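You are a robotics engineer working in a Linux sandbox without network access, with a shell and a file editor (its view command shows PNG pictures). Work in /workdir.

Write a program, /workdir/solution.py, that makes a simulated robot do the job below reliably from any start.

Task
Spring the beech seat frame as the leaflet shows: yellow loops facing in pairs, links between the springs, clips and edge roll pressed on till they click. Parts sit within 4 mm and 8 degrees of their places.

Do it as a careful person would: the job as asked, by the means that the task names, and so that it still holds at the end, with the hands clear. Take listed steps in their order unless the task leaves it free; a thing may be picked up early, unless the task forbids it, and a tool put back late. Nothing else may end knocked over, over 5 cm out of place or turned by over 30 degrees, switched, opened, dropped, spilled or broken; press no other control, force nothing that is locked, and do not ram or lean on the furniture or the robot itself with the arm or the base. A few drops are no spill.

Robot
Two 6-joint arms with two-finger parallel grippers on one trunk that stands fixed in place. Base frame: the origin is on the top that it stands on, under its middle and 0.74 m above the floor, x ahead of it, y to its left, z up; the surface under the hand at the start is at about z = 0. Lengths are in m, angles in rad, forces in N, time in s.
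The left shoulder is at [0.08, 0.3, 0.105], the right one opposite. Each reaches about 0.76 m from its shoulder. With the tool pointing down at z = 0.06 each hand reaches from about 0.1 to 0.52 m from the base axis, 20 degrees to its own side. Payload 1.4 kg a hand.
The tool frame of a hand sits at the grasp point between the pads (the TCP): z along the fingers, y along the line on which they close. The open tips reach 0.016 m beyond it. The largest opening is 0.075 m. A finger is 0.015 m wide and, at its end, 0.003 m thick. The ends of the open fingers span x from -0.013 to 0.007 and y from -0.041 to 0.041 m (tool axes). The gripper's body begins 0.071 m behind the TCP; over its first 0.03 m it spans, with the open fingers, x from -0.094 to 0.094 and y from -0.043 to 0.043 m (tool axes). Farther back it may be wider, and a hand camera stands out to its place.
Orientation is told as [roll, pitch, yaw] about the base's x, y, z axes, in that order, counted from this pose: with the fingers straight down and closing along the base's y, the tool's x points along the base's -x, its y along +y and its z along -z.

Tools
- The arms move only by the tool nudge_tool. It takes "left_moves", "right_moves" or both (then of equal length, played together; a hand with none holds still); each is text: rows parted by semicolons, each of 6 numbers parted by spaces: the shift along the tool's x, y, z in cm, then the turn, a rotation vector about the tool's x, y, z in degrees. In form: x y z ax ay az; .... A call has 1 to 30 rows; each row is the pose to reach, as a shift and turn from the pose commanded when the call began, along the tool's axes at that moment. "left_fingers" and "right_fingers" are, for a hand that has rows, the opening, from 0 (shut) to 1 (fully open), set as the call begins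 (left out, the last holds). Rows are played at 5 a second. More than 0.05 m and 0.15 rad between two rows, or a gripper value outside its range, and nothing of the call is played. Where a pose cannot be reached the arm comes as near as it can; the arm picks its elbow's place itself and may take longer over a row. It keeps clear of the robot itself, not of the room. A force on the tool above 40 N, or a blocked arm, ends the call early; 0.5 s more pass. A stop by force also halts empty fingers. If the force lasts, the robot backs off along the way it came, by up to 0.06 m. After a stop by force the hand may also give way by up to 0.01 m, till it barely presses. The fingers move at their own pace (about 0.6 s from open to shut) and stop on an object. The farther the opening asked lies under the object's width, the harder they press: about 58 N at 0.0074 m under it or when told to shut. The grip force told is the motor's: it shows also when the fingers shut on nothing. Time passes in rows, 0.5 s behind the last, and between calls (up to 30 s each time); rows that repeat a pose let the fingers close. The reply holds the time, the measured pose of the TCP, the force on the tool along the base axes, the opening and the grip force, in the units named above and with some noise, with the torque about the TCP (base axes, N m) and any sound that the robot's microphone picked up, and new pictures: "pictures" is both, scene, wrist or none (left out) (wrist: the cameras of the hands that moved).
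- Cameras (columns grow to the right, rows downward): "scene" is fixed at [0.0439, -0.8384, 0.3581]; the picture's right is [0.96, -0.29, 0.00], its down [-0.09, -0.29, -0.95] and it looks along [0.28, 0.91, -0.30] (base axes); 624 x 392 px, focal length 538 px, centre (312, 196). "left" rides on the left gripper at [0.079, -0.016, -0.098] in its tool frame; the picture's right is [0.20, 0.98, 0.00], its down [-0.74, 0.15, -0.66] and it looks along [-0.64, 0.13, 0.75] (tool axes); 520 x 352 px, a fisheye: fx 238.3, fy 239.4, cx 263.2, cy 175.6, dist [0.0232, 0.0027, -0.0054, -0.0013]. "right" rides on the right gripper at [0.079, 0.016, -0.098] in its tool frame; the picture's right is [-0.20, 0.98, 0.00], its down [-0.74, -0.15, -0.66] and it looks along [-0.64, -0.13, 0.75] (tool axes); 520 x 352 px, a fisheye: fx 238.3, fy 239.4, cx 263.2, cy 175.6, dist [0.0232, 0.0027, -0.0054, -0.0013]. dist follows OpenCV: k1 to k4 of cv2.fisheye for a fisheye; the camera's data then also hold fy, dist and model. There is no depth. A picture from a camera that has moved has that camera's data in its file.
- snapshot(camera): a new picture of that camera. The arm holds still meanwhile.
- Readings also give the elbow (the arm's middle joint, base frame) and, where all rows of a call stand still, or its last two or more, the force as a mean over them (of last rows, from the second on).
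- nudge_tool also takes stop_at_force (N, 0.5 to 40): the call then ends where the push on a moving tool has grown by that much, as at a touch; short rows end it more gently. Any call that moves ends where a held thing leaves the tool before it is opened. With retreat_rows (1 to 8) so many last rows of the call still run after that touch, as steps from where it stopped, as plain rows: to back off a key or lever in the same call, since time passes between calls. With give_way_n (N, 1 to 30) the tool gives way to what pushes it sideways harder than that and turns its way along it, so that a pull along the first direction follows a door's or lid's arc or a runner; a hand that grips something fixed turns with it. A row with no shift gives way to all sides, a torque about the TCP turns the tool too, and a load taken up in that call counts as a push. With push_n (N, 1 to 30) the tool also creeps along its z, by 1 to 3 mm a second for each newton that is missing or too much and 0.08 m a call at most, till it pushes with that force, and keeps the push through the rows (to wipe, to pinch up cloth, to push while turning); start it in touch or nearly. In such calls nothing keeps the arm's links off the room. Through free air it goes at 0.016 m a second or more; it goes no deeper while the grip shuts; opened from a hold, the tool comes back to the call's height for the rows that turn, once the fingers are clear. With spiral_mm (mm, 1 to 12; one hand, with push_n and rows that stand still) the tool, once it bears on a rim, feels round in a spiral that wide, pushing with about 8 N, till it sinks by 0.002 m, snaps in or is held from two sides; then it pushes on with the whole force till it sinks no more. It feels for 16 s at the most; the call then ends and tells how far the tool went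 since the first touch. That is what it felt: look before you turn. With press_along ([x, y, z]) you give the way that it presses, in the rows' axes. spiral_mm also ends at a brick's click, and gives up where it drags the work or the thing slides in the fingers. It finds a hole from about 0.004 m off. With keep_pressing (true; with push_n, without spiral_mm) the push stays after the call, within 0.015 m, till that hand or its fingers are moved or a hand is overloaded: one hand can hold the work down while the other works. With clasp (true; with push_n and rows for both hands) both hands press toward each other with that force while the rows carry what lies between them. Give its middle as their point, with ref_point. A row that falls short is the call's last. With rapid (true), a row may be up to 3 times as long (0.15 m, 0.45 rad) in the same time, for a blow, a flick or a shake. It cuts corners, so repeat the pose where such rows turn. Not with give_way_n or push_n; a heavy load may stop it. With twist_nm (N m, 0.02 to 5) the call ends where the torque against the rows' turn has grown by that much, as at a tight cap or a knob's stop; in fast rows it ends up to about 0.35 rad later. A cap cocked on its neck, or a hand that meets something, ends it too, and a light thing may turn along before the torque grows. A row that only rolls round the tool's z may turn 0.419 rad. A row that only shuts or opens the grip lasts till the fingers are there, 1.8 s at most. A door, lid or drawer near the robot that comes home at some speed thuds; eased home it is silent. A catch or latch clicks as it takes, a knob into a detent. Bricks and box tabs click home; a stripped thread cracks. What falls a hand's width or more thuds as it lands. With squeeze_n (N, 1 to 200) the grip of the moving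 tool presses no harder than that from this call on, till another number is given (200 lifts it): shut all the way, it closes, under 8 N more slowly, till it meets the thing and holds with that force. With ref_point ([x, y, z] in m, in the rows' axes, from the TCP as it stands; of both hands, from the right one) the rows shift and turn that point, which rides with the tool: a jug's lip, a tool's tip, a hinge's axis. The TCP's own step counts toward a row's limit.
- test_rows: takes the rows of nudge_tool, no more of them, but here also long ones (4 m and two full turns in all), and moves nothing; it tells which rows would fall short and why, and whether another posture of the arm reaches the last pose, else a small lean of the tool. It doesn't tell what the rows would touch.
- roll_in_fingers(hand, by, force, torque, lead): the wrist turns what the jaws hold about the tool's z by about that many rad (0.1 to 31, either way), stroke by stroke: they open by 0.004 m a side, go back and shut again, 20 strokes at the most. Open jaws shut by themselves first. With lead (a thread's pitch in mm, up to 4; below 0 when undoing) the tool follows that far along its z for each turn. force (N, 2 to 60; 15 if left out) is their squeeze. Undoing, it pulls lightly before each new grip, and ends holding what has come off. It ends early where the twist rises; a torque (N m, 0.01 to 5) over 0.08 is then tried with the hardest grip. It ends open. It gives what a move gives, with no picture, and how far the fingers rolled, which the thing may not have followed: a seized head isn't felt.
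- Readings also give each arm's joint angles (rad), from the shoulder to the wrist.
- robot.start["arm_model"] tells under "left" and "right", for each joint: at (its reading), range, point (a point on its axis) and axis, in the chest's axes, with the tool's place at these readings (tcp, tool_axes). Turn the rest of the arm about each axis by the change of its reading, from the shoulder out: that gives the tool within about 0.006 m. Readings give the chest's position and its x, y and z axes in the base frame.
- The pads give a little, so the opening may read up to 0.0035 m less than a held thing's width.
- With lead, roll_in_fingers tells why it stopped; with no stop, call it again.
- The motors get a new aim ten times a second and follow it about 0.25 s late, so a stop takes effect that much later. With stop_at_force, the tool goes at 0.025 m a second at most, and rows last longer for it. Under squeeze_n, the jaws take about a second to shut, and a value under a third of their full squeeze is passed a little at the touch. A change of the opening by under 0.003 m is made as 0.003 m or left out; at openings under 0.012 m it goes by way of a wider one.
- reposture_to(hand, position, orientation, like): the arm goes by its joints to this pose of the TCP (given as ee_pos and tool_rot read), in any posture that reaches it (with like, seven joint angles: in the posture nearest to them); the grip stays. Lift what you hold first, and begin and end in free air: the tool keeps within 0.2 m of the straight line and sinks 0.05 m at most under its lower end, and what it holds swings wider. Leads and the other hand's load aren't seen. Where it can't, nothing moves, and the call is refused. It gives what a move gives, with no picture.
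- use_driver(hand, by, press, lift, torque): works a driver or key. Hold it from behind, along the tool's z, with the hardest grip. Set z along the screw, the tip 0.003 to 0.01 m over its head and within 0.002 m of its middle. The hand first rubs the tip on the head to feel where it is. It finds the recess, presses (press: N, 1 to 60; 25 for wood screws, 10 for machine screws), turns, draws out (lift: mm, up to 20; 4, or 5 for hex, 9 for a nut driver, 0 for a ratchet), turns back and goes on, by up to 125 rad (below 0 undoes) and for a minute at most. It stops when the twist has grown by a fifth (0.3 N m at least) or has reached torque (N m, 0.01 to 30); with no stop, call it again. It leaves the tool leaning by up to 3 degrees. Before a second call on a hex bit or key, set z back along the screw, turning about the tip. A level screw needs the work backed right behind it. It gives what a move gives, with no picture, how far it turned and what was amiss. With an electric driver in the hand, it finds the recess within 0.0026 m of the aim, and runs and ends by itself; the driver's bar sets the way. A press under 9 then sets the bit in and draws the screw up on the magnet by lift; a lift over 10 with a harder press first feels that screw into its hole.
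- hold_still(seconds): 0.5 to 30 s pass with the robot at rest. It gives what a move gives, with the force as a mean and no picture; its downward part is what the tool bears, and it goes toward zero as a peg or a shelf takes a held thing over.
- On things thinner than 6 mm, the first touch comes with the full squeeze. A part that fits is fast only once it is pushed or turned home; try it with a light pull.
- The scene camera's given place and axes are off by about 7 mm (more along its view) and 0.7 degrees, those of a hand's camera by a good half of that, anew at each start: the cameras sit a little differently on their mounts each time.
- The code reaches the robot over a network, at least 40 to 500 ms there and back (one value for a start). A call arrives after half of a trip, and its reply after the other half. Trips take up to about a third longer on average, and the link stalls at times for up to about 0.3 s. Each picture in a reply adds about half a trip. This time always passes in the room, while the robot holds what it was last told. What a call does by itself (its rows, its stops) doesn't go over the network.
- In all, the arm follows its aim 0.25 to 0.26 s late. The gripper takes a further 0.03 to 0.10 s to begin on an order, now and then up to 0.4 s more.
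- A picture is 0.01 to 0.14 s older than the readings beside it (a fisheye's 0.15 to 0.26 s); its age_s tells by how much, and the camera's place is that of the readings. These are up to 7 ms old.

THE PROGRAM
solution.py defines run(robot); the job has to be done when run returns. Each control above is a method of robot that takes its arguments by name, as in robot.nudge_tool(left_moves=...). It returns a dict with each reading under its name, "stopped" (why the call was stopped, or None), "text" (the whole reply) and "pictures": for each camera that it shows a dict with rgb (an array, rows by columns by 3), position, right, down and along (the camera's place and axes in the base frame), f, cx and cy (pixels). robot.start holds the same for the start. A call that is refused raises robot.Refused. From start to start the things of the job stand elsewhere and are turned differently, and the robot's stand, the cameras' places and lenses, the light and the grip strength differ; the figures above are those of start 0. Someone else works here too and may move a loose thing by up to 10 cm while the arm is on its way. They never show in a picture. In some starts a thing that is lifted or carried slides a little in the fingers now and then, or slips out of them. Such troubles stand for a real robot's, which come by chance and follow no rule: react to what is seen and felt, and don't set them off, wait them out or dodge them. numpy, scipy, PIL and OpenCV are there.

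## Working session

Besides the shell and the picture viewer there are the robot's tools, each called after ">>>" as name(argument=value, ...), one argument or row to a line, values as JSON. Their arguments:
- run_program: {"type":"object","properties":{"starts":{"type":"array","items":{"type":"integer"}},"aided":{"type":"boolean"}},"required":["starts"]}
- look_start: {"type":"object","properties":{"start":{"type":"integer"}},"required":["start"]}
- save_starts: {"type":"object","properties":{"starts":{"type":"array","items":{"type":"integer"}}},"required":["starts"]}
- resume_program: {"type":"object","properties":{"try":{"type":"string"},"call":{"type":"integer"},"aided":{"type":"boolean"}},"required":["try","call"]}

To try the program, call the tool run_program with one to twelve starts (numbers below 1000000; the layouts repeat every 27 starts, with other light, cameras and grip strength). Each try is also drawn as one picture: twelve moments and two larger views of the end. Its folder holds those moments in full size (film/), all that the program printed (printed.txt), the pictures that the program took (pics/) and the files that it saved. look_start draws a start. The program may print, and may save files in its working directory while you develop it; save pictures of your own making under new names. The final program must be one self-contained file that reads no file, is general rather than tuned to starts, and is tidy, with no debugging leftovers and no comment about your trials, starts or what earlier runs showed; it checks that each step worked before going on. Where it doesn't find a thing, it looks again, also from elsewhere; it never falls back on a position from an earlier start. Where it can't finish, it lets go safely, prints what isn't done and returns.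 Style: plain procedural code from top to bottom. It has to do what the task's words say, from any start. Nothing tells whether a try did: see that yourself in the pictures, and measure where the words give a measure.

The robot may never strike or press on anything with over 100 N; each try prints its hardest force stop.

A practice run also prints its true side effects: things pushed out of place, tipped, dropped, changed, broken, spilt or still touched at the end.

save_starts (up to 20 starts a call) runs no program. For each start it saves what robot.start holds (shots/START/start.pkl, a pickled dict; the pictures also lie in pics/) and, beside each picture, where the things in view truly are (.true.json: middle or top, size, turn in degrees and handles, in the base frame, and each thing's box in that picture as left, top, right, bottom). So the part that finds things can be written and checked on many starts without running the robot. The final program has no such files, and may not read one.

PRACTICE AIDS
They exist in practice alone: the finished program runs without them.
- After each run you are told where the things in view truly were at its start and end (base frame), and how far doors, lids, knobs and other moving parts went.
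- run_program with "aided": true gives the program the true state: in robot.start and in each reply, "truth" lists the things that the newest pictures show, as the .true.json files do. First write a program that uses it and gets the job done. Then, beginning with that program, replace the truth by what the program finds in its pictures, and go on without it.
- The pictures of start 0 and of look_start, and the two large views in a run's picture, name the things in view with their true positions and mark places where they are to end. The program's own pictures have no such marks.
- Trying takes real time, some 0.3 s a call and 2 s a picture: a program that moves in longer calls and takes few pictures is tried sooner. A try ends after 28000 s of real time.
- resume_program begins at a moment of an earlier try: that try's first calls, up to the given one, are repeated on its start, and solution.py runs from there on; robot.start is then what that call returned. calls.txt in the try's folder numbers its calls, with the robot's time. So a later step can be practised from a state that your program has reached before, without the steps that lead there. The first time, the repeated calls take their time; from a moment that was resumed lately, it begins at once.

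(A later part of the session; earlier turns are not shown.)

```bash
cd /workdir && cat src/z_main.py src/h_handle.py
```

```text
# ---------------------------------------------------------------- the job

SKEWS = (0, -0.2, 0.2, -0.4, 0.4)


def stops_for(part, heights):
    """Where a part can wait for another grasp: a clip in a free seat or slot, anything else on the table."""
    if part['shape'] is not CLIP:
        return [('table', pose) for pose in free_places(part['shape'], heights)]
    places = [('frame', seat) for shape, seats in STEPS if shape is CLIP for seat in seats] + [('board', slot) for slot in SLOTS]
    return [(rest, pose) for rest, place in places for pose in alike(CLIP, place)
            if all(apart(where(clip), base_pose(rest) @ place) > 0.035 for clip in parts_of(CLIP))]


def route(part, grasps, heights, seat, stops=()):
    """The best way to bring a part to a seat: directly, or else the first leg by way of one of the stops."""
    ends = [('frame', pose) for pose in alike(part['shape'], seat)]
    places = ends + list(stops)
    skews = np.array(SKEWS if part['shape'] is LINK and part['rest'] == 'table' else SKEWS[:1])
    costs = effort([where(part) @ turn(2, skew) for skew in skews] + [base_pose(rest) @ pose for rest, pose in places], grasps, heights)
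    picks, costs = costs[:, :len(skews)], costs[:, len(skews):]
    picks += np.abs(skews)[:, None] * [8 if grasp['width'] < 0.03 else 8 * NEVER for grasp in grasps]
    total = costs + (picks.min(1) + part.get('shunned', 0))[:, None]
    onward = (costs[:, len(ends):] + costs[:, :len(ends)].min(1, keepdims=True)).min((0, 2))
    total[:, len(ends):] += 2.5 + onward[:, None]
    arm, place, grasp = np.unravel_index(np.argmin(total), total.shape)
    return dict(cost=total.min(), side=SIDES[arm], grasp=grasps[grasp], skew=skews[picks[arm, :, grasp].argmin()],
                place=places[place], direct=place < len(ends))


def next_move(shape, seats):
    """Which part goes to which of these seats next, and how, or None. One that is on its way comes first, then the most awkward."""
    parts, grasps = unseated(shape), grasps_of(shape)
    maps = [heights_without(part) for part in parts]
    ways = [[route(part, grasps, heights, seat) for seat in seats] for part, heights in zip(parts, maps)]
    costs = np.reshape([min(way['cost'], 6) - 20 * (seat is part.get('bound')) for part, row in zip(parts, ways)
                        for way, seat in zip(row, seats)], (len(parts), len(seats)))
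    for k, n in sorted(zip(*linear_sum_assignment(costs)), key=lambda pair: (costs[pair] > -10, -costs[pair])):
        way = ways[k][n]
        if way['cost'] > (NEVER if 'bound' in parts[k] else 3):
            way = route(parts[k], grasps, maps[k], seats[n], stops_for(parts[k], maps[k]))
        if way['cost'] < NEVER:
            return parts[k], seats[n], way
    return None


def shun(part, side, grasp):
    """Make a grasp that has failed, and those much like it, less attractive."""
    grasps = grasps_of(part['shape'])
    alike_ones = [length(to_vector(inv(grasp['tool']) @ other['tool']) * (15, 15, 15, 1, 1, 1)) < 0.3 for other in grasps]
    part['shunned'] = part.get('shunned', np.zeros((2, len(grasps)))) + np.outer([side == arm for arm in SIDES], alike_ones)


def set_down(part, grasp, rest, pose):
    if rest == 'table':
        return lay_down(part, grasp, pose)
    if insert(part, grasp, rest, pose):
        release(part, grasp, rest)
    return part['rest'] == rest


def put_aside(part, grasp):
    """Get a part out of the hand that couldn't be brought where it should go. One that has slipped out is searched for."""
    side, heights = part['rest'], heights_without(part)
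    for stops in (stops_for(part, heights), [('table', pose) for pose in free_places(part['shape'], heights)]):
        costs = effort([base_pose(rest) @ pose for rest, pose in stops], [grasp], heights)[SIDES.index(side), :, 0] if stops else []
        for k in np.argsort(costs)[:2]:
            if holds(side, grasp) and costs[k] < NEVER and set_down(part, grasp, *stops[k]):
                return
    log('LOST', part['shape']['name'], where(part)[:3, 3], ARMS[side]['width'])  # dev
    last = where(part)
    if holds(side, grasp):
        slide(side, shift(z=-clearance(heights, last, footprint(part['shape'], 0))) @ tool_now(side), step=0.005)
    forget(part)
    let_go(side, grasp)
    if part['shape'] is not CLIP:
        search(part['shape'], level(last))


def hardship(shape, seats, frames, heights):
    """For each pose of the frame, how awkward the worst of these seats is to get at."""
    costs = effort([frame @ pose for frame in frames for seat in seats for pose in alike(shape, seat)], grasps_of(shape), heights)
    return costs.min((0, 2)).reshape(len(frames), len(seats), -1).min(2).max(1)


def draw_frame(shape, seats):
    """Where the hands can hardly get at these seats, draw the frame a little way over the table by a side rail."""
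    now, grasps = frame_pose(), grasps_of(FRAME)
    others = relief([(BOARD, WORLD['board'])] + [(part['shape'], where(part)) for part in PARTS if part['rest'] != 'frame'])
    worst = hardship(shape, seats, [now], heights_without(*unseated(shape)))[0]
    if worst < 5:
        return
    steps = np.r_[ring(0, 0, 0, 0.04), ring(0, 0, 0, 0.075)]
    places = np.array([shift(*step) @ now for step in steps])
    costs = effort(places, grasps, others) + effort([now], grasps, heights_without())
    costs += (3 * hardship(shape, seats, places, others) + 100 * (length(steps) - 0.04)
              + NEVER * (clearance(np.maximum(others, WORLD['unknown']), places, footprint(FRAME, 0)) < 0))[:, None]
    arm, place, grasp = np.unravel_index(np.argmin(costs), costs.shape)
    side, frame = SIDES[arm], dict(shape=FRAME, pose=np.eye(4), rest='frame')
    log('DRAW FRAME', worst, side, costs.min(), (places[place] - now)[:2, 3])  # dev
    if costs.min() < min(3 * worst, NEVER):
        take_turn(side)
        if grip(frame, side, grasps[grasp]):
            slide(side, places[place] @ inv(frame['pose']))
            BELIEF['mean'][-3:-1] = where(frame)[:2, 3]
            doubt_frame(0.01, 0.1)
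            let_go(side, grasps[grasp])
            find_base('frame')


def advance(part, seat, way):
    """Bring a part into a seat, or a stage nearer to it."""
    shape, side, grasp, (rest, pose) = part['shape'], way['side'], way['grasp'], way['place']
    log('=====', shape['name'], side, 'cost %.1f' % way['cost'], way['direct'], 'width', grasp['width'], 'lean %.0f' % np.degrees(np.arcsin(-grasp['tool'][2, 0])), 'at', (grasp['tool'] @ PAD)[:2, 3].round(2), to_vector(where(part))[[0, 1, 5]].round(3), seat[:2, 3], 'SKEW' * bool(way['skew']))  # dev
    take_turn(side)
    seated = way['direct'] and in_seat(part, seat)
    if not grip(part, side, grasp, way['skew']):
        log('GRIP FAILED')  # dev
        return shun(part, side, grasp)
    part['bound'] = seat
    if not seated:
        lift(side)
    clicks = SESSION['clicks']
    if not (seated or (insert if way['direct'] else set_down)(part, grasp, rest, pose)):
        log('PLACING FAILED')  # dev
        shun(part, side, grasp)
        return put_aside(part, grasp)
    if way['direct']:
        if shape['clicks']:
            press(side, clicks)
        release(part, grasp, 'frame')
        if shape['clicks'] and SESSION['clicks'] > clicks:
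            part.update(seat=seat, pose=pose)
        elif relocate(part, look(side)) is not None and in_seat(part, seat) and (seated or not shape['clicks']):
            part.update(seat=seat)
        else:
            log('NOT HOME')  # dev
            shun(part, side, grasp)


def open_seats(seats):
    return [seat for seat in seats if not any(part.get('seat') is seat for part in PARTS)]


def review(shape, rest):
    """Look over the parts of a shape on the board or on the frame; one that has been knocked out of its seat is to be done again."""
    sight = find_base(rest)
    for part in parts_of(shape) if sight else ():
        if part['rest'] == rest and refit(part, *sight) is not None and 'seat' in part and not in_seat(part, part['seat'], 0.0045):
            log('REOPENED', shape['name'], part['seat'][:2, 3])  # dev
            del part['seat']


def pressed_parts():
    return [part for part in PARTS if 'seat' in part and part['shape']['clicks']]


def press_again():
    """While a click is missing or one was heard to come undone, press the clips and the roll once more, one by one."""
    for part in pressed_parts()[::-1]:
        if SESSION['clicks'] >= len(pressed_parts()):
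            return
        for _ in range(2):
            way = route(part, grasps_of(part['shape']), heights_without(part), part['seat'])
            side, grasp = way['side'], way['grasp']
            log('AGAIN', part['seat'][:2, 3], side, way['cost'])  # dev
            take_turn(side)
            if way['cost'] < NEVER and grip(part, side, grasp):
                press(side, SESSION['clicks'])
                release(part, grasp, 'frame')
                break
            shun(part, side, grasp)


def fill(shape, seats):
    """Do one step of the leaflet; False where it can't be finished."""
    if not open_seats(seats):
        return True
    if shape is CLIP:
        review(CLIP, 'board')
    elif len(parts_of(shape)) < shape['count']:
        search(shape, where(parts_of(shape)[0]) if parts_of(shape) else frame_pose())
    stuck = 0
    for attempt in range(2 * len(seats) + 8):
        if not open_seats(seats) or stuck == 3:
            break
        if attempt == 0 or stuck:
            draw_frame(shape, open_seats(seats))
        for part in loose(shape):
            part['sure'] &= shape is not ROLL and not stuck
        make_sure(shape)
        move = next_move(shape, open_seats(seats))
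        stuck = 0 if move else stuck + 1
        if move:
            advance(*move)
        else:  # dev
            log('STUCK')  # dev
    return not open_seats(seats)


def run(robot):
    SESSION['robot'] = robot
    note(robot.start)
    for side in SIDES:
        find_mount(side, robot.start['pictures'][side])
        anchor(side)
    views = survey()
    map_obstacles(views)
    if calibrate(views):
        take_stock(views)
        for count, (shape, seats) in enumerate(STEPS, 1):
            if not fill(shape, seats):
                break
            if shape is not CLIP:
                review(SPRING if shape is SPRING else LINK, 'frame')
            if shape['clicks']:
                press_again()
            if not all(fill(*step) for step in STEPS[:count]):
                break
    for side in SIDES:
        park(side)
    for shape, seats in STEPS:
        for seat in open_seats(seats):
            print(f"Not done: the {shape['name']} at x = {seat[0, 3]:.3f}, y = {seat[1, 3]:.3f} on the frame.")
    if SESSION['clicks'] < len(pressed_parts()):
        print('Not done: a clip or the edge roll is in its place but has not been heard to click.')


# ---------------------------------------------------------------- handling one part

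PAD = shift(0, 0, 0.009)
OVER_ALL = 0.064
FEELERS = (0, 0, 0, 0, 0.002, -0.002, 0.0045, -0.0045, 0.007, -0.007)
PRESSES = (22, 29, 35, 41)


def holds(side, grasp):
    return -0.0045 < ARMS[side]['width'] - grasp['width'] < 0.002


def check_hold(part, view, sunk=False):
    """Bring the held part's pose in the hand up to date, also where it has slid. A clip's pins don't show once they have sunk."""
    shape, tool = CLIP_BODY if sunk and part['shape'] is CLIP else part['shape'], view['tool']
    tilt = 0.05 if shape is SPRING else 0.008
    firm = fit([view], shape, tool @ part['gripped'], (0.0015, 0.0005, 0.0007, tilt, 0.02, 0.008), reaches=NARROW, about=tool @ PAD)
    slid = fit([view], shape, tool @ part['gripped'], (0.004, 0.0007, 0.004, 2 * tilt, 0.1, 0.015), reaches=(16, *WIDE), about=tool @ PAD)
    log('held', *[(round(float(f['share']), 2), int(f['seen']), (to_vector(inv(tool @ PAD) @ f['pose'] @ inv(part['gripped']) @ PAD) * 1e3).round(1).tolist()) for f in (firm, slid)][:1 + (slid['share'] > firm['share'] + 0.1)])  # dev
    if slid['share'] > max(firm['share'] + 0.2, 0.55) and slid['seen'] > firm['seen'] + 14:
        log('SLID')  # dev
        part['pose'] = part['gripped'] = inv(tool) @ slid['pose']
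    elif firm['share'] > 0.4:
        part['pose'] = inv(tool) @ firm['pose']


def let_go(side, grasp):
    set_fingers(side, opening_for(grasp['width'], 0.009))
    lift(side)
    ARMS[side]['adrift'] = True


def grip(part, side, grasp, skew=0.0):
    """Shut the fingers on a part, which turns square between them where they come askew; False where it isn't to be had that way."""
    planned, approach, width = where(part), turn(2, skew) @ grasp['tool'], grasp['width'] + 0.025 * abs(skew)
    roomy = clearance(heights_without(part), planned @ approach, finger_points(opening_for(width))) > 0.001
    hover, opening = shift(z=HOVER) @ planned @ approach, opening_for(width) if roomy else opening_for(width, TIGHT)
    if not travel(side, hover, True, opening=opening):
        return False
    learn_sag(side, hover)
    pose = relocate(part, look(side))
    if pose is None or apart(pose, planned) > 0.012 or abs(yaw_of(inv(planned) @ pose)) > 0.2:
        return False
    arrived = slide(side, shift(z=0.02) @ pose @ approach, pose @ approach, step=0.005)
    off = to_vector(inv(PAD) @ inv(tool_now(side)) @ pose @ approach @ PAD)
    if not arrived or length(off[:3]) > 0.006:
        log('BLOCKED', (off * 1e3).round(1))  # dev
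        lift(side)
        return False
    set_fingers(side, 0)
    log('GRIP', part['shape']['name'], side, 'off', (off * 1e3).round(1), 'width', ARMS[side]['width'])  # dev
    if not holds(side, grasp):
        set_fingers(side, opening)
        lift(side)
        return False
    gripped = PAD @ from_vector(off * (1, 0, 1, 0, 1, 0)) @ inv(PAD) @ inv(grasp['tool'])
    part.update(rest=side, pose=gripped, gripped=gripped)
    return True


def misfit(shape, pose, target):
    """How far the part's ends stand from their places: sideways, and in height."""
    points = np.concatenate(solids(shape))
    ends = points[np.r_[points[:, :2].argmin(0), points[:, :2].argmax(0)]] * 0.7
    gaps = apply(pose, ends) - apply(target, ends)
    return length(gaps[:, :2]).max(), np.abs(gaps[:, 2]).max()


def in_seat(part, seat, slack=0.003):
    """Whether a part lies in a seat; one that has pins or holes can only lie there or far off."""
    gaps = [misfit(part['shape'], part['pose'], pose) for pose in alike(part['shape'], seat)]
    return part['rest'] == 'frame' and min(max(gap) for gap in gaps) < (0.006 if part['shape']['clicks'] else slack)


def centre(part, goal, lead):
    """Bring a held part, which has some play in its seat, to the middle of it by aiming off by the miss."""
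    side = part['rest']
    for _ in range(4):
        miss = (goal - where(part))[:3, 3]
        log('CENTRE', (miss * 1e3).round(1))  # dev
        if length(miss[:2]) < 0.0011 and miss[2] > -0.0012:
            break
        lead = np.clip(lead + 0.7 * miss[:2], -0.005, 0.005)
        if not slide(side, shift(*lead, -0.0005) @ goal @ inv(part['pose']), step=0.003):
            return False
    return True


def insert(part, grasp, rest, seat):
    """Lower the held part into a seat on the frame or the board. Where it catches on the rim, aim off by the miss and feel for it."""
    shape, side = part['shape'], part['rest']
    entry, lowest = shape['entry'], np.concatenate(solids(shape))[:, 2].min()
    feelers, hovering = list(FEELERS if shape is ROLL else FEELERS[:6]), None
    for _ in range(len(feelers) + 4):
        target = base_pose(rest) @ seat
        if hovering is None or apart(target, hovering) > 0.015:
            hovering, aimed, lead = target, None, np.zeros(2)
            hover = shift(z=OVER_ALL - target[2, 3] - lowest) @ target @ inv(part['pose'])
            if effort([target], [grasp], heights_without(part))[SIDES.index(side)].min() > NEVER or not travel(side, hover, True):
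                return False
            learn_sag(side, hover)
        if not holds(side, grasp):
            return False
        view = look(side)
        base = sight_base(rest, view)
        if base is None:
            hovering = None
            if not find_base(rest):
                return False
            take_turn(side)
            continue
        target = base @ seat
        check_hold(part, view, where(part)[2, 3] < target[2, 3] + entry - 0.002)
        depth = target[2, 3] + entry - where(part)[2, 3]
        log('ALIGN depth %.1f' % (depth * 1e3), (to_vector(inv(target) @ where(part)) * 1e3).round(1), (lead * 1e3).round(1))  # dev
        if aimed is not None:
            goal = min((target, aimed @ target), key=lambda pose: misfit(shape, where(part), pose)[0])
            if depth > min(0.004, 0.62 * entry) and misfit(shape, where(part), goal)[0] < 0.0035:
                return slide(side, goal @ inv(part['pose']), step=0.003) if shape['clicks'] else centre(part, target, lead)
            lead = np.clip(lead + 0.6 * (aimed @ target - where(part))[:2, 3], -0.004, 0.004)
        if not feelers:
            break
        if apart(target, hovering) <= 0.015:
            aimed = shift(*feelers.pop(0) * unit(view['tool'][:3, 0] * (1, 1, 0)))
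            goal = shift(*lead) @ aimed @ target @ inv(part['pose'])
            rise = [shift(z=depth + 0.004) @ tool_now(side)] * int(depth > -0.003)
            slide(side, *rise, shift(z=entry + 0.004) @ goal, shift(z=max(entry - 0.008, -0.001)) @ goal, step=0.003)
    lift(side)
    return False


def press(side, clicks):
    """Push the held part straight down, ever harder until more than so many clicks have been heard, and ease off where it has got to."""
    arm, force = ARMS[side], 0
    start, lead = arm['command'], pushing(side, arm['q'], (tool_now(side) @ PAD)[:3, 3])
    for harder in PRESSES:
        if SESSION['clicks'] > clicks:
            break
        if not play(side, start + np.outer([*np.arange(harder, force, -4)[::-1], harder, harder], lead)):
            return anchor(side)
        log('PRESS', harder, SESSION['reply'].get(side + '_mean force'), 'z', round(tool_now(side)[2, 3] * 1e3, 1))  # dev
        force = harder
    play(side, np.linspace(arm['command'], arm['q'] - arm['sag'] + 2.5 * lead, 4)[1:])
    log('EASED', SESSION['reply'].get(side + '_force'), 'z', round(tool_now(side)[2, 3] * 1e3, 1))  # dev


def release(part, grasp, rest):
    """Leave the held part on the frame, the board or the table."""
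    side, pose = part['rest'], where(part)
    part.update(rest=rest, pose=level(pose) if rest == 'table' else inv(base_pose(rest)) @ pose)
    let_go(side, grasp)
    if rest == 'frame':
        doubt_frame(0.0007, 0.004)


def lay_down(part, grasp, place):
    side, lowest = part['rest'], np.concatenate(solids(part['shape']))[:, 2].min()
    if not travel(side, shift(z=0.04 - lowest) @ place @ inv(part['pose'])) or not holds(side, grasp):
        return False
    check_hold(part, look(side))
    slide(side, shift(z=-0.0005 - lowest) @ place @ inv(part['pose']), step=0.005)
    if holds(side, grasp):
        release(part, grasp, 'table')
    return part['rest'] == 'table'
```

```bash
cd /workdir && cat tmp/lg.sh; ls runs/029_start65 | head; W=200 sh tmp/lg.sh 029_start65 1 400 | grep -n "=====" | head -40
```

```text
#!/bin/sh
# compact log: lg.sh RUN [from] [to]
awk -v a=${2:-0} -v b=${3:-9999} '{n=substr($1,2)+0} n>=a && n<=b' runs/$1/log.txt | grep -v -E "learn .* chi [0-9]\.[0-9] share (0\.[89]|1)" | sed -E 's/ +/ /g; s/\[ /[/g; s/ \]/]/g' | cut -c1-${W:-130}
calls.pkl
calls.txt
film
film.png
log.txt
pics
printed.txt
solution.py
26:[42] ===== spring left cost 2.9 False width 0.0285 lean -0 at [-0. 0.] [0.407 0.344 0.086] [-0.093 0.] 
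30:[53] ===== spring left cost 0.4 True width 0.0285 lean 10 at [0. -0.] [0.187 0.507 2.962] [-0.093 0.] 
43:[73] ===== spring left cost 1.1 True width 0.0285 lean -10 at [-0. 0.] [0.26 0.4 -0.069] [0.031 0.] 
55:[91] ===== spring left cost 0.2 True width 0.0285 lean 10 at [-0. 0.] [0.502 0.372 0.092] [-0.031 0.] 
66:[106] ===== spring left cost 0.0 True width 0.0285 lean -0 at [-0. 0.] [0.335 0.367 0.016] [0.093 0.] 
92:[129] ===== clip right cost 2.7 True width 0.032 lean 35 at [0. 0.] [0.213 -0.385 -0.068] [0.093 -0.1103] 
104:[144] ===== clip right cost 1.3 True width 0.016 lean 25 at [-0. 0.] [0.267 -0.437 -0.069] [0.031 -0.1103] 
111:[156] ===== clip right cost 1.0 True width 0.032 lean 15 at [-0. -0.] [0.222 -0.297 -0.067] [0.093 0.1103] 
124:[175] ===== clip right cost 0.7 True width 0.016 lean -15 at [-0. 0.] [0.217 -0.339 -0.07] [0.031 0.1103] 
138:[194] ===== clip right cost 0.6 True width 0.016 lean 15 at [-0. 0.] [0.276 -0.298 -0.07] [-0.031 -0.1103] 
150:[211] ===== clip right cost 0.2 True width 0.016 lean 10 at [-0. 0.] [0.274 -0.343 -0.07] [-0.093 -0.1103] 
161:[227] ===== clip right cost 0.0 True width 0.016 lean -0 at [-0. 0.] [0.212 -0.431 -0.069] [-0.093 0.1103] 
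172:[243] ===== clip right cost 0.0 True width 0.016 lean -0 at [-0. 0.] [0.27 -0.39 -0.071] [-0.031 0.1103] 
```

```bash
cd /workdir && cat src/g_world.py
```

```text
# ---------------------------------------------------------------- finding things

# A part has a shape and a pose on what it rests on: the table, the board, the frame, or the 'left' or 'right' hand.
PARTS = []
WORLD = dict(board=None, unknown=np.zeros(MAP_POINTS.shape[:2]))
WIDE, NARROW = (12, 9, 6, 4, 3, 2, 2), (5, 3, 2, 2)
LYING = (0.005, 0.005, 0.002, 0.006, 0.006, 0.06)


def base_pose(rest):
    return tool_now(rest) if rest in SIDES else frame_pose() if rest == 'frame' else WORLD['board'] if rest == 'board' else np.eye(4)


def where(part):
    return base_pose(part['rest']) @ part['pose']


def parts_of(shape):
    return [part for part in PARTS if part['shape'] is shape]


def loose(shape):
    return [part for part in parts_of(shape) if part['rest'] == 'table']


def unseated(shape):
    return [part for part in parts_of(shape) if 'seat' not in part]


def held_by(side):
    return next((part for part in PARTS if part['rest'] == side), None)


def forget(part):
    PARTS[:] = [other for other in PARTS if other is not part]


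def things(*left_out):
    """Shapes and poses of the parts."""
    return [(part['shape'], where(part)) for part in PARTS if not any(part is other for other in left_out)]


def heights_without(*parts):
    fixtures = [(FRAME, frame_pose())] + [(BOARD, WORLD['board'])] * (WORLD['board'] is not None)
    return relief(fixtures + things(*parts))


def level(pose):
    return flat(*pose[:2, 3], yaw_of(pose))


def apart(a, b):
    return length(a[:2, 3] - b[:2, 3])


def find_mount(side, picture):
    """Where the camera sits on the hand, from the open fingers in its picture."""
    nominal = inv(read_pose(SESSION['reply'], side)) @ camera_pose(picture)
    view = make_view(picture, nominal)
    view['blind'] = blank(view)
    view['blind'][245:] = 1
    found = fit([view], finger_shape(ARMS[side]['width']), np.eye(4), [0.004] * 6, reaches=(16, *WIDE), about=nominal)
    log('mount', side, round(found['share'], 2), to_vector(found['pose']) * 1e3)  # dev
    ARMS[side].update(nominal=nominal, mount=inv(found['pose']) @ nominal)


def fit_frame(view, guess, reaches=WIDE):
    return fit([view], FRAME, guess, [0.012] * 3 + [0.04] * 3, things(), reaches, about=view['camera'])


def worth(found):
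    return found['seen'] * found['share'] ** 2


def hunt_frame(view):
    """Fits of the frame wherever this view shows something like it, either way round."""
    matches = [best_match(view, FRAME, spot) for spot in spots(view, FRAME)]
    return [fit_frame(view, pose @ flip) for pose, score in matches if score > 0.15 for flip in (np.eye(4), flat(0, -0.02, np.pi))]


def sight_frame(view):
    """The frame's pose as this view shows it, or None. The arm's errors are learnt from it as well."""
    found = max((fit_frame(aim(view), frame_pose(), reaches) for reaches in (NARROW, WIDE)), key=worth)
    if found['share'] < 0.8:
        others = [other for other in hunt_frame(view) if abs(wrap(yaw_of(other['pose']) - BELIEF['mean'][-1])) < 1.0]
        found = max([found] + others, key=worth)
    if found['share'] < 0.63 or found['seen'] < 40:
        log('no frame', round(found['share'], 2), found['seen'])  # dev
        return None
    if not learn(view, found):
        if found['seen'] < 120 or found['share'] < 0.7:
            return None
        doubt_frame(0.05, 0.2)
        if not learn(view, found):
            doubt_arm(view['side'])
            if not learn(view, found):
                return None
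    return fit([aim(view)], FRAME, frame_pose(), [0.0007] * 3 + [0.003] * 3, things(), NARROW, about=view['camera'])['pose']


def in_front(view, pose):
    """The frame, if it may hide some of a thing at this pose."""
    return [(FRAME, frame_pose())] * int(apart(view['camera'], frame_pose()) < apart(pose, frame_pose()))


def sightings(view, shape):
    """Fits of all things of a shape that lie on the table beside the frame in this view, the best first."""
    finds = []
    for spot in spots(view, shape):
        pose, score = best_match(view, shape, spot)
        if score > 0.45 and np.any(np.abs((inv(frame_pose()) @ pose)[:2, 3] + (0, 0.01)) > (0.16, 0.15)):
            found = fit([view], shape, pose, LYING, in_front(view, pose), NARROW)
            finds += [dict(found, merit=score * found['share'], view=view)] * int(found['share'] > 0.55)
    finds.sort(key=lambda found: -found['merit'])
    return [found for k, found in enumerate(finds) if all(apart(found['pose'], better['pose']) > 0.022 for better in finds[:k])]


def nearest_alike(shape, pose, former):
    return min(alike(shape, pose), key=lambda pose: abs(yaw_of(inv(former) @ pose)))


def note_parts(views, shape):
    """Match the loose parts of a shape in these views with the known ones, or add them; True once all are known.

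    A part's place counts as sure once it has been seen from close by.
    """
    matched = []
    for found in sorted([found for view in views for found in sightings(view, shape)], key=lambda found: -found['merit']):
        pose, camera = level(found['pose']), found['view']['camera']
        near = [part for part in loose(shape) if apart(part['pose'], pose) < 0.045 and (id(part), id(camera)) not in matched]
        if not near and len(parts_of(shape)) < shape['count']:
            log('  found', shape['name'], to_vector(pose)[[0, 1, 5]].round(3), round(found['merit'], 2))  # dev
            near = [dict(shape=shape, pose=pose, rest='table', sure=False)]
            PARTS.extend(near)
        if near:
            part = min(near, key=lambda part: apart(part['pose'], pose))
            matched.append((id(part), id(camera)))
            if len(views) == 1 and apart(camera, pose) < 1.6 * camera[2, 3] and found['share'] > 0.7:
                log('  sure', shape['name'], to_vector(pose)[[0, 1, 5]].round(3), round(apart(pose, part['pose']) * 1e3), round(found['merit'], 2), round(found['share'], 2))  # dev
                part.update(pose=nearest_alike(shape, pose, part['pose']), sure=True)
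    return len(parts_of(shape)) == shape['count']


def place_board(views):
    """Note where these views show the board with the clips; False where they don't."""
    finds = [found for view in views for found in sightings(view, BOARD)]
    if finds:
        pose = level(max(finds, key=lambda found: found['merit'])['pose'])
        log('  found board', to_vector(pose)[[0, 1, 5]].round(3))  # dev
        if WORLD['board'] is None:
            PARTS.extend(dict(shape=CLIP, pose=slot, rest='board') for slot in SLOTS)
        WORLD['board'] = nearest_alike(BOARD, pose, pose if WORLD['board'] is None else WORLD['board'])
    return bool(finds)


def track(view, shape, guess):
    """The pose of a thing on the table where this view shows it near a guess, else None."""
    found = fit([view], shape, guess, (0.0007, *LYING[1:]) if shape is ROLL else LYING, reaches=WIDE[1:])
    log('track', shape['name'], round(float(found['share']), 2), int(found['seen']), round(apart(found['pose'], guess) * 1e3))  # dev
    return found['pose'] if found['share'] > (0.45 if found['seen'] > 220 else 0.6) and found['seen'] > 25 else None


def sight_base(rest, view):
    """The pose of the frame or of the board as a view shows it, or None."""
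    if rest == 'frame':
        return sight_frame(view)
    bodies = [(apply(clip['pose'], CLIP['pieces'][0]), 'white') for clip in PARTS if clip['rest'] == 'board']
    pose = track(view, dict(BOARD, details=bodies), WORLD['board'])
    WORLD['board'] = WORLD['board'] if pose is None else level(pose)
    return pose


def stray_clips(part, view, base):
    """Fits of clips that stand on the board near this one's slot and are none of the others, the nearest first."""
    slot, others = where(part), [where(clip) for clip in parts_of(CLIP) if clip is not part]
    poses = [base @ level(inv(base) @ found['pose']) @ shift(z=BOARD_TOP) for found in sightings(view, BOARD_CLIP)]
    return [fit([view], CLIP_BODY, nearest_alike(CLIP, pose, slot), (0.003, 0.003, 0.0005, 0.01, 0.01, 0.1), reaches=NARROW)
            for pose in sorted(poses, key=lambda pose: apart(pose, slot))
            if apart(pose, slot) < 0.12 and all(apart(pose, other) > 0.015 for other in others)]


def refit(part, view, base):
    """The pose of a part on the frame or on the board, which this view shows at the pose 'base'; None where it isn't seen."""
    shape, on_board = part['shape'], part['rest'] == 'board'
    spread = [0.0005] * 3 + [0.01] * 3 if on_board else [0.002] * 3 + [0.03] * 3
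    found = fit([view], CLIP_BODY if shape is CLIP else shape, base @ part['pose'], spread, reaches=NARROW)
    if found['share'] < 0.45:
        if shape is CLIP:
            others = stray_clips(part, view, base) if on_board and found['expected'] > 20 else []
        else:
            others = [fit([view], shape, base @ part['pose'], [0.006] * 3 + [0.15] * 3, reaches=(20, 16, *WIDE))]
        log('OTHERS', round(found['share'], 2), [(round(other['share'], 2), other['seen']) for other in others])  # dev
        found = next((other for other in others if other['share'] > 0.65 and other['seen'] > 30), None)
        if found is None:
            return None
    log('relocate', round(found['share'], 2), found['seen'], (to_vector(inv(base @ part['pose']) @ found['pose']) * 1e3).round(1))  # dev
    if not on_board or apart(found['pose'], base @ part['pose']) > 0.004:
        part['pose'] = inv(base) @ found['pose']
    return found['pose']


def relocate(part, view):
    """A resting part's pose as a close view shows it. Where it doesn't, None; a frame or board that has gone is then searched for."""
    if part['rest'] == 'table':
        pose = track(view, part['shape'], part['pose'])
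        part.update(sure=pose is not None, pose=part['pose'] if pose is None else level(pose))
        return pose
    base = sight_base(part['rest'], view)
    if base is None:
        find_base(part['rest'])
        return None
    return refit(part, view, base)


def vantage(side, point, roll):
    """A tool pose from which the camera has a point well in view."""
    yaw = np.arctan2(*(point - BASE[side][:2])[::-1]) + roll
    polar = to_polar(side, flat(*point, yaw, CARRY) @ shift(-0.09) @ TOOL_DOWN)
    return from_polar(side, np.r_[polar[0], np.clip(polar[1], 0.2, 0.4), polar[2:5], np.clip(polar[5], -1.8, 1.8)])


def look_around(pose):
    """Views of a place from two sides, then of the rest of the table, nearest places first."""
    grid = [flat(x, y, 0) for x in (0.25, 0.5) for y in np.linspace(-0.6, 0.6, 7)]
    for k, place in enumerate([pose, pose @ turn(2, np.pi / 2)] + sorted(grid, key=lambda place: apart(place, pose))):
        side = SIDES[int(place[1, 3] < 0)]
        heading = np.arctan2(*(place[:2, 3] - BASE[side][:2])[::-1])
        tool = vantage(side, place[:2, 3], wrap(yaw_of(place) + np.pi / 2 - heading, np.pi) if k < 2 else 0)
        if k == 0 or clearance(WORLD['unknown'], tool, np.r_[HAND, finger_points(0.075)]) > 0:
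            take_turn(side)
            travel(side, tool, True, opening=None if held_by(side) else 0.075)
            yield look(side)


def search(shape, near):
    """Look for missing parts of a shape until all are found."""
    log('SEARCH', shape['name'], near[:2, 3])  # dev
    for view in look_around(near):
        if note_parts([view], shape):
            return


def find_base(rest):
    """Look for the frame or the board until a view shows it: that view and its pose there, or None."""
    log('FIND', rest)  # dev
    for view in look_around(frame_pose() if base_pose(rest) is None else base_pose(rest)):
        base = None if base_pose(rest) is None else sight_base(rest, view)
        if base is None and rest == 'board' and place_board([view]):
            base = sight_base(rest, view)
        if base is not None:
            return view, base
    return None


def make_sure(shape):
    """Look from close by at those loose parts of a shape whose places aren't sure; one that isn't there is searched for."""
    for _ in range(2 * shape['count']):
        part = next((part for part in loose(shape) if not part['sure']), None)
        if part is None:
            return
        for view in islice(look_around(part['pose']), 2):
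            note_parts([view], shape)
            if part['sure']:
                break
        else:
            forget(part)
            search(shape, part['pose'])


def survey():
    """Views of the whole table from high up, taken by the two hands in turn."""
    tour = [(55, -90), (0, -90), (-45, -90), (-40, 0), (30, 0)]
    views = []
    for k in range(len(tour)):
        for side, first in zip(SIDES, (0, 2)):
            heading, roll = -MIRROR[side] * np.radians(tour[(first + k) % len(tour)])
            radius, height, lean = (0.25, 0.43, 0.38) if roll else (0.17, 0.37, 0)
            wrist = flat(*BASE[side][:2], heading) @ shift(radius, 0, height) @ turn(1, -0.38) @ turn(2, roll) @ turn(1, lean)
            travel(side, wrist @ TOOL_DOWN @ shift(*WRIST_TO_TCP), opening=0.075)
            views.append(look(side))
    return views


def calibrate(views):
    """Find the frame and learn both arms' errors from it; the views gain some close ones. False where there is no frame."""
    finds, more = [found for view in views for found in hunt_frame(view)], look_around(shift(0.35))
    while not any(found['share'] > 0.7 and found['seen'] > 150 for found in finds):
        view = next(more, None)
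        if view is None:
            return False
        views.append(view)
        finds = hunt_frame(view)
    pose = max(finds, key=worth)['pose']
    BELIEF['mean'][-3:] = *pose[:2, 3], yaw_of(pose)
    for view in views:
        sight_frame(view)
    for side in SIDES:
        take_turn(side)
        for roll in (-1.3, 0, 1.3):
            travel(side, vantage(side, frame_pose()[:2, 3], roll))
            views.append(look(side))
            sight_frame(views[-1])
    return True


def map_obstacles(views):
    """Take whatever the views show to be neither bare table nor a known thing for an obstacle, the higher the wider it is.

    A margin round the robot's columns counts as one, too.
    """
    bare = np.max([overhead(view, 'table', 0) for view in views], axis=0) > 0
    known = cv2.dilate(heights_without(), np.ones((15, 15), np.uint8)) > 0
    depth = CELL * (cv2.distanceTransform((~(bare | known)).astype(np.uint8), cv2.DIST_L2, 3) - 2)
    columns = np.any([length(MAP_POINTS - BASE[side][:2]) < 0.075 for side in SIDES], axis=0)
    WORLD['unknown'] = np.clip(1.7 * depth, 0.17 * columns, 0.6)


def take_stock(views):
    """Note the parts that the views show, and what else rises from the table."""
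    views = [aim(view) for view in views]
    for shape in (SPRING, LINK, ROLL):
        note_parts(views, shape)
    place_board(views)
    map_obstacles(views)
```

```bash
cd /workdir && W=200 sh tmp/lg.sh 029_start65 128 160; echo ......;  W=200 sh tmp/lg.sh 029_start65 255 270; sed -n 140,160p runs/029_start65/calls.txt | cut -c1-200
```

```text
[129] track board 0.87 504 2
[129] relocate 0.83 24 [-0.1 -0.1 0.1 0.4 0.1 0.3]
[129] relocate 0.82 27 [-0.3 -0.1 0.1 0.1 -0.6 -0.2]
[129] relocate 0.86 32 [-0.2 -0.1 0.1 0.1 -0.3 0.2]
[129] relocate 0.9 37 [0. -0. 0. 0.3 -0.2 -0.1]
[129] relocate 0.73 22 [-0.1 0. -0. -0.1 0. 0.3]
[129] relocate 0.94 32 [-0. -0. 0. -0.1 0.1 0.3]
[129] relocate 0.97 37 [-0. -0.1 0.1 0.2 0.1 0.2]
[129] relocate 1.0 43 [-0. 0.1 -0.1 -0.3 0. -0.]
[129] ===== clip right cost 2.7 True width 0.032 lean 35 at [0. 0.] [0.213 -0.385 -0.068] [0.093 -0.1103] 
[131] track board 0.81 577 3
[131] relocate 1.0 61 [-0.2 -0.2 -0. 2.8 1.3 0.3]
[133] GRIP clip right off [-0.4 -0.2 0.7 -0.1 -0.7 6.3] width 0.0307
[137] held (0.55, 35, [-1.1, 0.0, -0.1, -1.2, -6.0, 1.2])
[137] ALIGN depth -28.1 [-2.6 0.1 42.1 4.5 -1.6 2.5] [0. 0.]
[139] learn right chi 13.0 share 0.94 254
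[139] held (0.26, 11, [-1.0, -0.0, -0.2, 0.8, -1.5, -1.0])
[139] ALIGN depth 9.2 [-0.4 0.2 4.8 2.5 0.6 3.3] [0. 0.]
[141] TEXT ['heard: snap'] None
[141] PRESS 22 [-3.41, -2.5, 19.97] z 47.4
[142] EASED [-8.8, -5.7, -0.7] z 51.9
[144] ===== clip right cost 1.3 True width 0.016 lean 25 at [-0. 0.] [0.267 -0.437 -0.069] [0.031 -0.1103] 
[148] track board 0.74 476 2
[148] relocate 0.98 52 [0.2 0. 0. 0.5 4.6 -1.2]
[150] GRIP clip right off [-0.8 -0.6 0.4 1.3 -1.6 -1.7] width 0.015
[151] TEXT ['stopped in row 6 (right hand): the held thing left the tool; the commanded pose is now the measured one'] stopped in row 6 (right hand): the held thing left the tool; the commanded pose i
[154] PLACING FAILED
[154] LOST clip [0.4325 0.0507 0.0768] 0.0
[156] ===== clip right cost 1.0 True width 0.032 lean 15 at [-0. -0.] [0.222 -0.297 -0.067] [0.093 0.1103] 
......
[255] held (0.78, 21, [-0.8, 0.0, -0.1, -0.4, 1.4, 0.2])
[255] ALIGN depth 6.8 [-0.8 0.2 7.2 -3.2 -2.9 2.4] [0. 0.]
[257] TEXT ['heard: snap'] None
[257] PRESS 22 [-0.26, 1.18, 21.15] z 49.6
[258] EASED [0.3, -2.5, 1.9] z 51.1
[260] STUCK
[260] STUCK
[260] STUCK
140 343.6 s nudge_tool
141 345.8 s nudge_tool
142 347.0 s nudge_tool
143 348.8 s nudge_tool
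144 350.8 s nudge_tool
145 354.2 s nudge_tool
146 355.0 s reposture_to
147 361.6 s nudge_tool
148 361.7 s snapshot
149 365.4 s nudge_tool
150 367.2 s nudge_tool
151 369.2 s nudge_tool
152 370.4 s nudge_tool
153 371.2 s reposture_to
154 377.0 s nudge_tool
155 378.9 s nudge_tool
156 380.7 s nudge_tool
157 383.8 s nudge_tool
158 384.6 s reposture_to
159 388.4 s nudge_tool
160 391.9 s nudge_tool
```

```bash
cd /workdir && cat src/f_move.py src/e_plan.py
```

```text
# ---------------------------------------------------------------- moving

SESSION = dict(clicks=0)
SHAKE = np.array([5, 13, -10, 8, 8, 7]) * 1e-3  # how far friction holds each joint behind its aim
FADE = (2, 1.7, 1.4, 1.2, 1, 0.8, 0.6, 0)
STIFFNESS = np.array([80, 80, 80, 10, 10, 10])
CARRY = 0.125


def read_pose(reply, side):
    pose = shift(*reply[side + '_ee_pos'])
    pose[:3, :3] = Rotation.from_euler('xyz', reply[side + '_tool_rot']).as_matrix()
    return pose @ TOOL_DOWN


def listen(reply):
    """Keep count of the parts that have been heard to snap in and not to pop out again."""
    sounds = str(reply.get('heard', ''))
    SESSION['clicks'] += sounds.count('snap') - sounds.count('pop')
    return reply


def note(reply):
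    SESSION['reply'] = listen(reply)
    for side, arm in ARMS.items():
        arm.update(q=inverse(side, read_pose(reply, side)), width=reply[side + '_grip_width'])
    return reply


def tool_now(side):
    return true_tool(side, ARMS[side]['q'])


def anchor(side):
    """Order the present posture outright, so that the arm's aim is known again."""
    pose = forward(side, ARMS[side]['q']) @ TOOL_DOWN
    try:
        reply = SESSION['robot'].reposture_to(hand=side, position=list(pose[:3, 3]), like=SESSION['reply'][side + '_joint angles'],
                                              orientation=list(Rotation.from_matrix(pose[:3, :3]).as_euler('xyz')))
    except SESSION['robot'].Refused:
        return
    ARMS[side].update(command=ARMS[side]['q'], adrift=False)
    note(reply)


def rows_needed(poses, step):
    steps = np.array([to_vector(inv(a) @ b) for a, b in zip(poses, poses[1:])])
    return max(1, int(np.ceil(len(steps) * max(length(steps[:, :3]).max(), length(steps[:, 3:]).max() / 3) / step)))


def play(side, commands, opening=None, **options):
    """Send joint aims as rows; False where the robot cut the move short."""
    arm, rows = ARMS[side], []
    for before, after in zip([arm['command'], *commands], commands):
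        count = rows_needed([forward(side, q) for q in np.linspace(before, after, 3)], 0.047)
        rows += list(np.linspace(before, after, count + 1)[1:])
    if opening is not None:
        options[side + '_fingers'] = opening / 0.075
    for part in np.array_split(rows, (len(rows) + 29) // 30):
        start = inv(forward(side, arm['command']))
        moves = [to_vector(start @ forward(side, q)) * np.repeat([100, 180 / np.pi], 3) for q in part]
        options[side + '_moves'] = '; '.join(' '.join(f'{number:.4f}' for number in move) for move in moves)
        try:
            reply = note(SESSION['robot'].nudge_tool(**options))
        except SESSION['robot'].Refused:
            return False
        arm['command'] = part[-1]
        if reply['stopped'] or 'out of reach' in reply['text']:
            arm.update(command=arm['q'], adrift=True)
            return False
    return True


def follow(side, path, shaken, fade=FADE, **options):
    """Run through postures. The aims of the last ones swing to and fro, and then ever less, which frees the joints of their friction."""
    sizes = np.r_[np.zeros(len(path) - shaken), np.full(shaken, 2), fade]
    swings = np.outer(sizes * (-1.0) ** np.arange(len(sizes), 0, -1), SHAKE)
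    aims = np.array([*path, *[path[-1]] * len(fade)]) - ARMS[side]['sag'] + swings
    return play(side, np.clip(aims, JOINT_LOW, JOINT_HIGH), **options)


def line(side, start, goal, step):
    """Postures along a straight line."""
    change, count = to_vector(inv(start) @ goal), rows_needed([start, goal], step)
    return list(joints_for(side, np.array([start @ from_vector(change * (k + 1) / count) for k in range(count)])))


def slide(side, *goals, step=0.004, **options):
    """Move the tool exactly along straight lines."""
    path = [q for start, goal in zip([tool_now(side), *goals], goals) for q in line(side, start, goal, step)]
    return follow(side, path, len(path), **options)


def lift(side, height=HOVER):
    return slide(side, shift(z=height) @ tool_now(side), step=0.007, fade=(0,))


def learn_sag(side, goal):
    """Take part of the miss at a pose in free air for the arm's sag."""
    ARMS[side]['sag'] = np.clip(ARMS[side]['sag'] + 0.35 * (ARMS[side]['q'] - joints_for(side, goal)), -0.008, 0.008)


def to_polar(side, pose):
    """Heading, radius and height about the arm's base, then the tool's roll, pitch and yaw from that heading."""
    x, y = pose[:2, 3] - BASE[side][:2]
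    roll, pitch, yaw = Rotation.from_matrix((pose @ TOOL_DOWN)[:3, :3]).as_euler('xyz')
    return np.array([np.arctan2(y, x), np.hypot(x, y), pose[2, 3], roll, pitch, wrap(yaw - np.arctan2(y, x))])


def from_polar(side, polar):
    heading, radius, height, roll, pitch, yaw = polar
    return flat(*BASE[side][:2], heading) @ flat(radius, 0, yaw, height) @ turn(1, pitch) @ turn(0, roll) @ TOOL_DOWN


def posture_near(side, polar, bend):
    """Joint readings for a polar pose, drawn in as far as it takes to keep the elbow bent."""
    for less in np.arange(0, 0.3, 0.005):
        q = joints_for(side, from_polar(side, polar - less * np.eye(6)[1]))
        if q[2] > ELBOW_BEND + bend:
            break
    low, high = joint_range(side)
    return np.clip(q, low + 0.03, high - 0.03)


def swing(side, ends, height, radii):
    """Postures between two polar poses, leg by leg: rise, draw in, swing round, reach out and come down."""
    high = [np.r_[end[:2], max(end[2], height), end[3:]] for end in ends]
    drawn = [np.r_[end[0], np.clip(end[1], *radii), end[2:]] for end in high] * int(length((ends[0] - ends[1])[[0, 5]]) > 0.15)
    corners = [(polar, 0.22) for polar in (ends[0], high[0], high[1], ends[1])]
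    corners[2:2] = [(polar, 0.6) for polar in drawn]
    legs = []
    for before, after in zip(corners, corners[1:]):
        count = rows_needed([from_polar(side, polar) for polar in np.linspace(before[0], after[0], 5)], 0.04 if legs else 0.025)
        steps = [np.linspace(*pair, count + 1)[1:] for pair in zip(before, after)]
        legs.append([posture_near(side, polar, bend) for polar, bend in zip(*steps)])
    return legs


def clearest_swing(side, goal):
    """The plainest way to a pose on which the hand and its load keep clear of everything."""
    held = held_by(side)
    heights = np.maximum(heights_without(held), WORLD['unknown'])
    points = np.r_[HAND, finger_points(0.05), apply(held['pose'], footprint(held['shape'], 0.012)) if held else HAND]
    ends, ways = [to_polar(side, tool_now(side)), to_polar(side, goal)], []
    for height in (CARRY, CARRY + 0.06, CARRY + 0.13):
        for radii in ((0.22, 0.33), (0.4, 0.46), (0.18, 0.2)):
            legs = swing(side, ends, height, radii)
            room = clearance(heights, np.array([true_tool(side, q) for leg in legs[1:-1] for q in leg]), points)
            ways.append((np.sum(ramp(room, 0.025, -0.03) - 3 * np.minimum(room, 0)) + 0.2 * len(ways), legs))
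            if room.min() > 0.025:
                log('swing', len(ways)) if len(ways) > 1 else None  # dev
                return legs
    log('swing tight', np.round([way[0] for way in ways], 1))  # dev
    return min(ways, key=lambda way: way[0])[1]


def travel(side, goal, exact=False, **options):
    """Go to a pose over the top of everything; False where the robot cut the move short."""
    legs = clearest_swing(side, goal)
    if ARMS[side]['adrift']:
        if not follow(side, legs.pop(0), 0, (0,)):
            return False
        anchor(side)
    return follow(side, [q for leg in legs for q in leg], 0, FADE if exact else (0,), **options)


def set_fingers(side, opening):
    return play(side, [ARMS[side]['command']] * 5, opening)


def park(side):
    if to_polar(side, tool_now(side))[0] * MIRROR[side] > -0.8:
        travel(side, from_polar(side, (-MIRROR[side], 0.22, 0.16, 0, 0, 0)))


def take_turn(side):
    """Get the other arm out of this one's way."""
    park(SIDES[1 - SIDES.index(side)])


def pushing(side, q, point):
    """How far the joints' aims must lead for the hand to push down on a point with one newton."""
    wrench = np.r_[-UP, np.cross(point - true_tool(side, q)[:3, 3], -UP)]
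    return jacobian(side, q).T @ wrench / STIFFNESS


def look(side):
    picture, arm = listen(SESSION['robot'].snapshot(camera=side))['pictures'][side], ARMS[side]
    arm['q'] = inverse(side, camera_pose(picture) @ inv(arm['nominal']))
    view = aim(dict(make_view(picture, None), side=side, q=arm['q']))
    view['blind'] = blind_spot(view, view['tool'], arm['width'])
    return view


# ---------------------------------------------------------------- choosing arm and grasp

HOVER, TIGHT, NEVER = 0.035, 0.008, 100.0
HAND = np.r_[border(0.096, 0.045, -0.068), border(0.104, 0.045, -0.1), border(0.04, 0.077, -0.06) - (0.032, 0, 0)]
TRUNK = [ring(0, 0, 0.6, 0.06)] + [piece + BASE[side] * (1, 1, 0) for side in SIDES for piece in
                                   (box(-0.04, 0.04, -0.102, 0.102, 0, 0.055), ring(0, 0, 0.17, 0.056), ring(0, 0, 0.6, 0.045))]


def opening_for(width, play=0.014):
    return min(width + play, 0.075)


def finger_points(width):
    """Points on the outer edges of both fingers."""
    levels = np.array([0.0158, 0.012, 0.006, 0, -0.01, -0.025, -0.04])
    front, _, outer, back, heel = (np.interp(-levels, -FINGER[:, 0], column) for column in FINGER.T[1:])
    return np.concatenate([np.c_[x, side * (width / 2 + y), levels] for side in (-1, 1) for x, y in ((front, outer), (back, heel))])


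def grasps_of(shape):
    """The ways to hold a part: the tool's pose on it, the width held, and a penalty."""
    grasps, own = [], relief([(shape, shift(0.4))])
    for place, width, penalty in shape['grips']:
        for half in (0, np.pi):
            for lean in np.radians(np.arange(-45, 46, 5)):
                tool = place @ turn(2, half) @ turn(1, -lean) @ TOOL_DOWN @ shift(0.001, 0, -0.009)
                tool[2, 3] += shape['tips'] - apply(tool, finger_points(width))[:, 2].min()
                if (clearance(own, shift(0.4) @ tool, HAND) > -0.005
                        and clearance(own, shift(0.4) @ tool, finger_points(opening_for(width) + 0.004)) > 0):
                    grasps.append(dict(tool=tool, width=width, penalty=penalty + (lean / 0.6) ** 2))
    return grasps


def to_cells(points):
    return (points[..., :2] - MAP_CORNER) / CELL


def solids(shape):
    return shape['pieces'] if 'pieces' in shape else [shape['line'][k:k + 5] + WIRE * UP for k in range(0, 196, 4)]


def footprint(shape, spare):
    """Points that cover the underside of a shape and a little more."""
    corners = np.concatenate(solids(shape))
    return np.concatenate([border(*(np.abs(corners[:, :2]).max(0) + spare) * scale, corners[:, 2].min(), 60) for scale in (1, 0.6, 0.2)])


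def relief(things):
    """Height map of these things and of the robot's trunk."""
    heights = np.zeros(MAP_POINTS.shape[:2], np.float32)
    pieces = [apply(pose, corners) for shape, pose in things for corners in solids(shape)]
    for corners in sorted(pieces + TRUNK, key=lambda corners: corners[:, 2].max()):
        cv2.fillConvexPoly(heights, cv2.convexHull(np.round(to_cells(corners)).astype(np.int32)), corners[:, 2].max())
    return cv2.dilate(heights, np.ones((3, 3), np.uint8))


def height_under(heights, points):
    cells = np.clip(np.round(to_cells(points)).astype(int), 0, np.array(heights.shape[::-1]) - 1)
    return heights[cells[..., 1], cells[..., 0]]


def clearance(heights, poses, points):
    """For each pose, the least height of its points over a map."""
    points = points @ poses[..., :3, :3].swapaxes(-1, -2) + poses[..., None, :3, 3]
    return (points[..., 2] - height_under(heights, points)).min(-1)


def effort(poses, grasps, heights):
    """How awkward each grasp is at each of a part's poses, as an array by arm, pose and grasp."""
    costs = np.zeros((2, len(poses), len(grasps)))
    for k, grasp in enumerate(grasps):
        tools = np.array(poses) @ grasp['tool']
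        hand = np.r_[HAND, finger_points(opening_for(grasp['width']))]
        body, fingers = clearance(heights, tools, HAND), clearance(heights, tools, finger_points(opening_for(grasp['width'], TIGHT)))
        costs[:, :, k] = (grasp['penalty'] + NEVER * (np.minimum(body, fingers) < 0.001) + ramp(body, 0.012, 0)
                          + 4 * (clearance(heights, tools, hand) < 0.001)
                          + 3 * ramp(clearance(WORLD['unknown'], tools, hand), 0, -0.03))
        for arm, side in enumerate(SIDES):
            spare = np.minimum(margin(side, tools), margin(side, shift(z=HOVER) @ tools) + 0.03)
            costs[arm, :, k] += NEVER * (spare < 0.07) + ramp(spare, 0.3, 0.07)
    return costs


def alike(shape, pose):
    """The poses in which a part looks the same."""
    return [pose @ turn(2, yaw) for yaw in np.arange(0, 6, shape['period'])]


def free_places(shape, heights):
    """Poses on the bare table where a part could be set down."""
    poses = np.array([flat(*place) for place in RANDOM.uniform((0.1, -0.7, -np.pi), (0.55, 0.7, np.pi), (4000, 3))])
    return poses[clearance(np.maximum(heights, WORLD['unknown']), poses, footprint(shape, 0.02) * (1, 1, 0)) >= 0][:400]
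```

```bash
cd /workdir && ls runs/029_start65/film runs/029_start65/pics | tr '\n' ' ' | cut -c1-1500; echo; grep -l "left the tool" runs/*/log.txt; grep -h -B3 "left the tool" runs/*/log.txt | cut -c1-200; grep -c SLID runs/*/log.txt | grep -v ":0"; cat tmp/w6.py
```

```text
runs/029_start65/film: 00_0s.png 01_27s.png 02_59s.png 03_94s.png 04_129s.png 05_164s.png 06_209s.png 07_265s.png 08_331s.png 09_436s.png 10_542s.png 11_640s.png  runs/029_start65/pics: 000_left.json 000_left.png 000_right.json 000_right.png 000_scene.json 000_scene.png 005_left.json 005_left.png 008_right.json 008_right.png 010_left.json 010_left.png 013_right.json 013_right.png 015_left.json 015_left.png 018_right.json 018_right.png 020_left.json 020_left.png 023_right.json 023_right.png 026_left.json 026_left.png 028_right.json 028_right.png 033_left.json 033_left.png 035_left.json 035_left.png 038_left.json 038_left.png 043_right.json 043_right.png 045_right.json 045_right.png 048_right.json 048_right.png 054_left.json 054_left.png 056_left.json 056_left.png 059_left.json 059_left.png 067_left.json 067_left.png 077_left.json 077_left.png 085_left.json 085_left.png 087_left.json 087_left.png 090_left.json 090_left.png 092_left.json 092_left.png 095_left.json 095_left.png 100_left.json 100_left.png 106_left.json 106_left.png 109_left.json 109_left.png 112_left.json 112_left.png 117_left.json 117_left.png 119_left.json 119_left.png 126_left.json 126_left.png 129_left.json 129_left.png 131_left.json 131_left.png 134_left.json 134_left.png 139_left.json 139_left.png 145_left.json 145_left.png 147_left.json 147_left.png 152_left.json 152_left.png 157_left.json 157_left.png 161_right.json 161_right.png 163_right.json 163_right.png 170_right.json 170_right.png 172_right.json 172_

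runs/025_start40/log.txt
runs/029_start65/log.txt
[436] ===== edge roll left cost 0.5 True width 0.025 lean 15 at [-0.  0.] [ 0.354 -0.079  0.169] [ 0.    -0.146] 
[440] track edge roll 0.89 196 1
[442] GRIP edge roll left off [ 0.4  0.7  0.8 -3.7  4.3  1.1] width 0.0248
[444] TEXT ['stopped in row 4 (left hand): the held thing left the tool; the commanded pose is now the measured one'] stopped in row 4 (left hand): the held thing left the tool; the commanded pose is 
--
[148] track board 0.74 476 2
[148] relocate 0.98 52 [ 0.2  0.   0.   0.5  4.6 -1.2]
[150] GRIP clip right off [-0.8 -0.6  0.4  1.3 -1.6 -1.7] width 0.015
[151] TEXT ['stopped in row 6 (right hand): the held thing left the tool; the commanded pose is now the measured one'] stopped in row 6 (right hand): the held thing left the tool; the commanded pose i
runs/021_start6/log.txt:1
runs/024_start16/log.txt:1
runs/024_start31/log.txt:1
exec(open('/workdir/dev/env.py').read())
# w6.py run:call ... : overlay of the belief
ims=[]; s=float(os.environ.get('S',1.5)); crop=eval(os.environ.get('CROP','(0,0,520,290)'))
log=lambda *a:None
for a in sys.argv[1:]:
    r,cs=a.split(':')
    for c in cs.split(','):
        v=at(r,int(c)); it=[]
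        if os.environ.get('OV','1')=='1':
            it=[(FRAME,frame_pose(),things())]+[(p['shape'],where(p)) for p in PARTS if p['rest']==v['side']]
        ims.append(label(draw(v,it,s=s,crop=crop),'%s %d'%(r,v['call'])))
mont(ims,'tmp/m.png',int(os.environ.get('COLS',2)),1)
```

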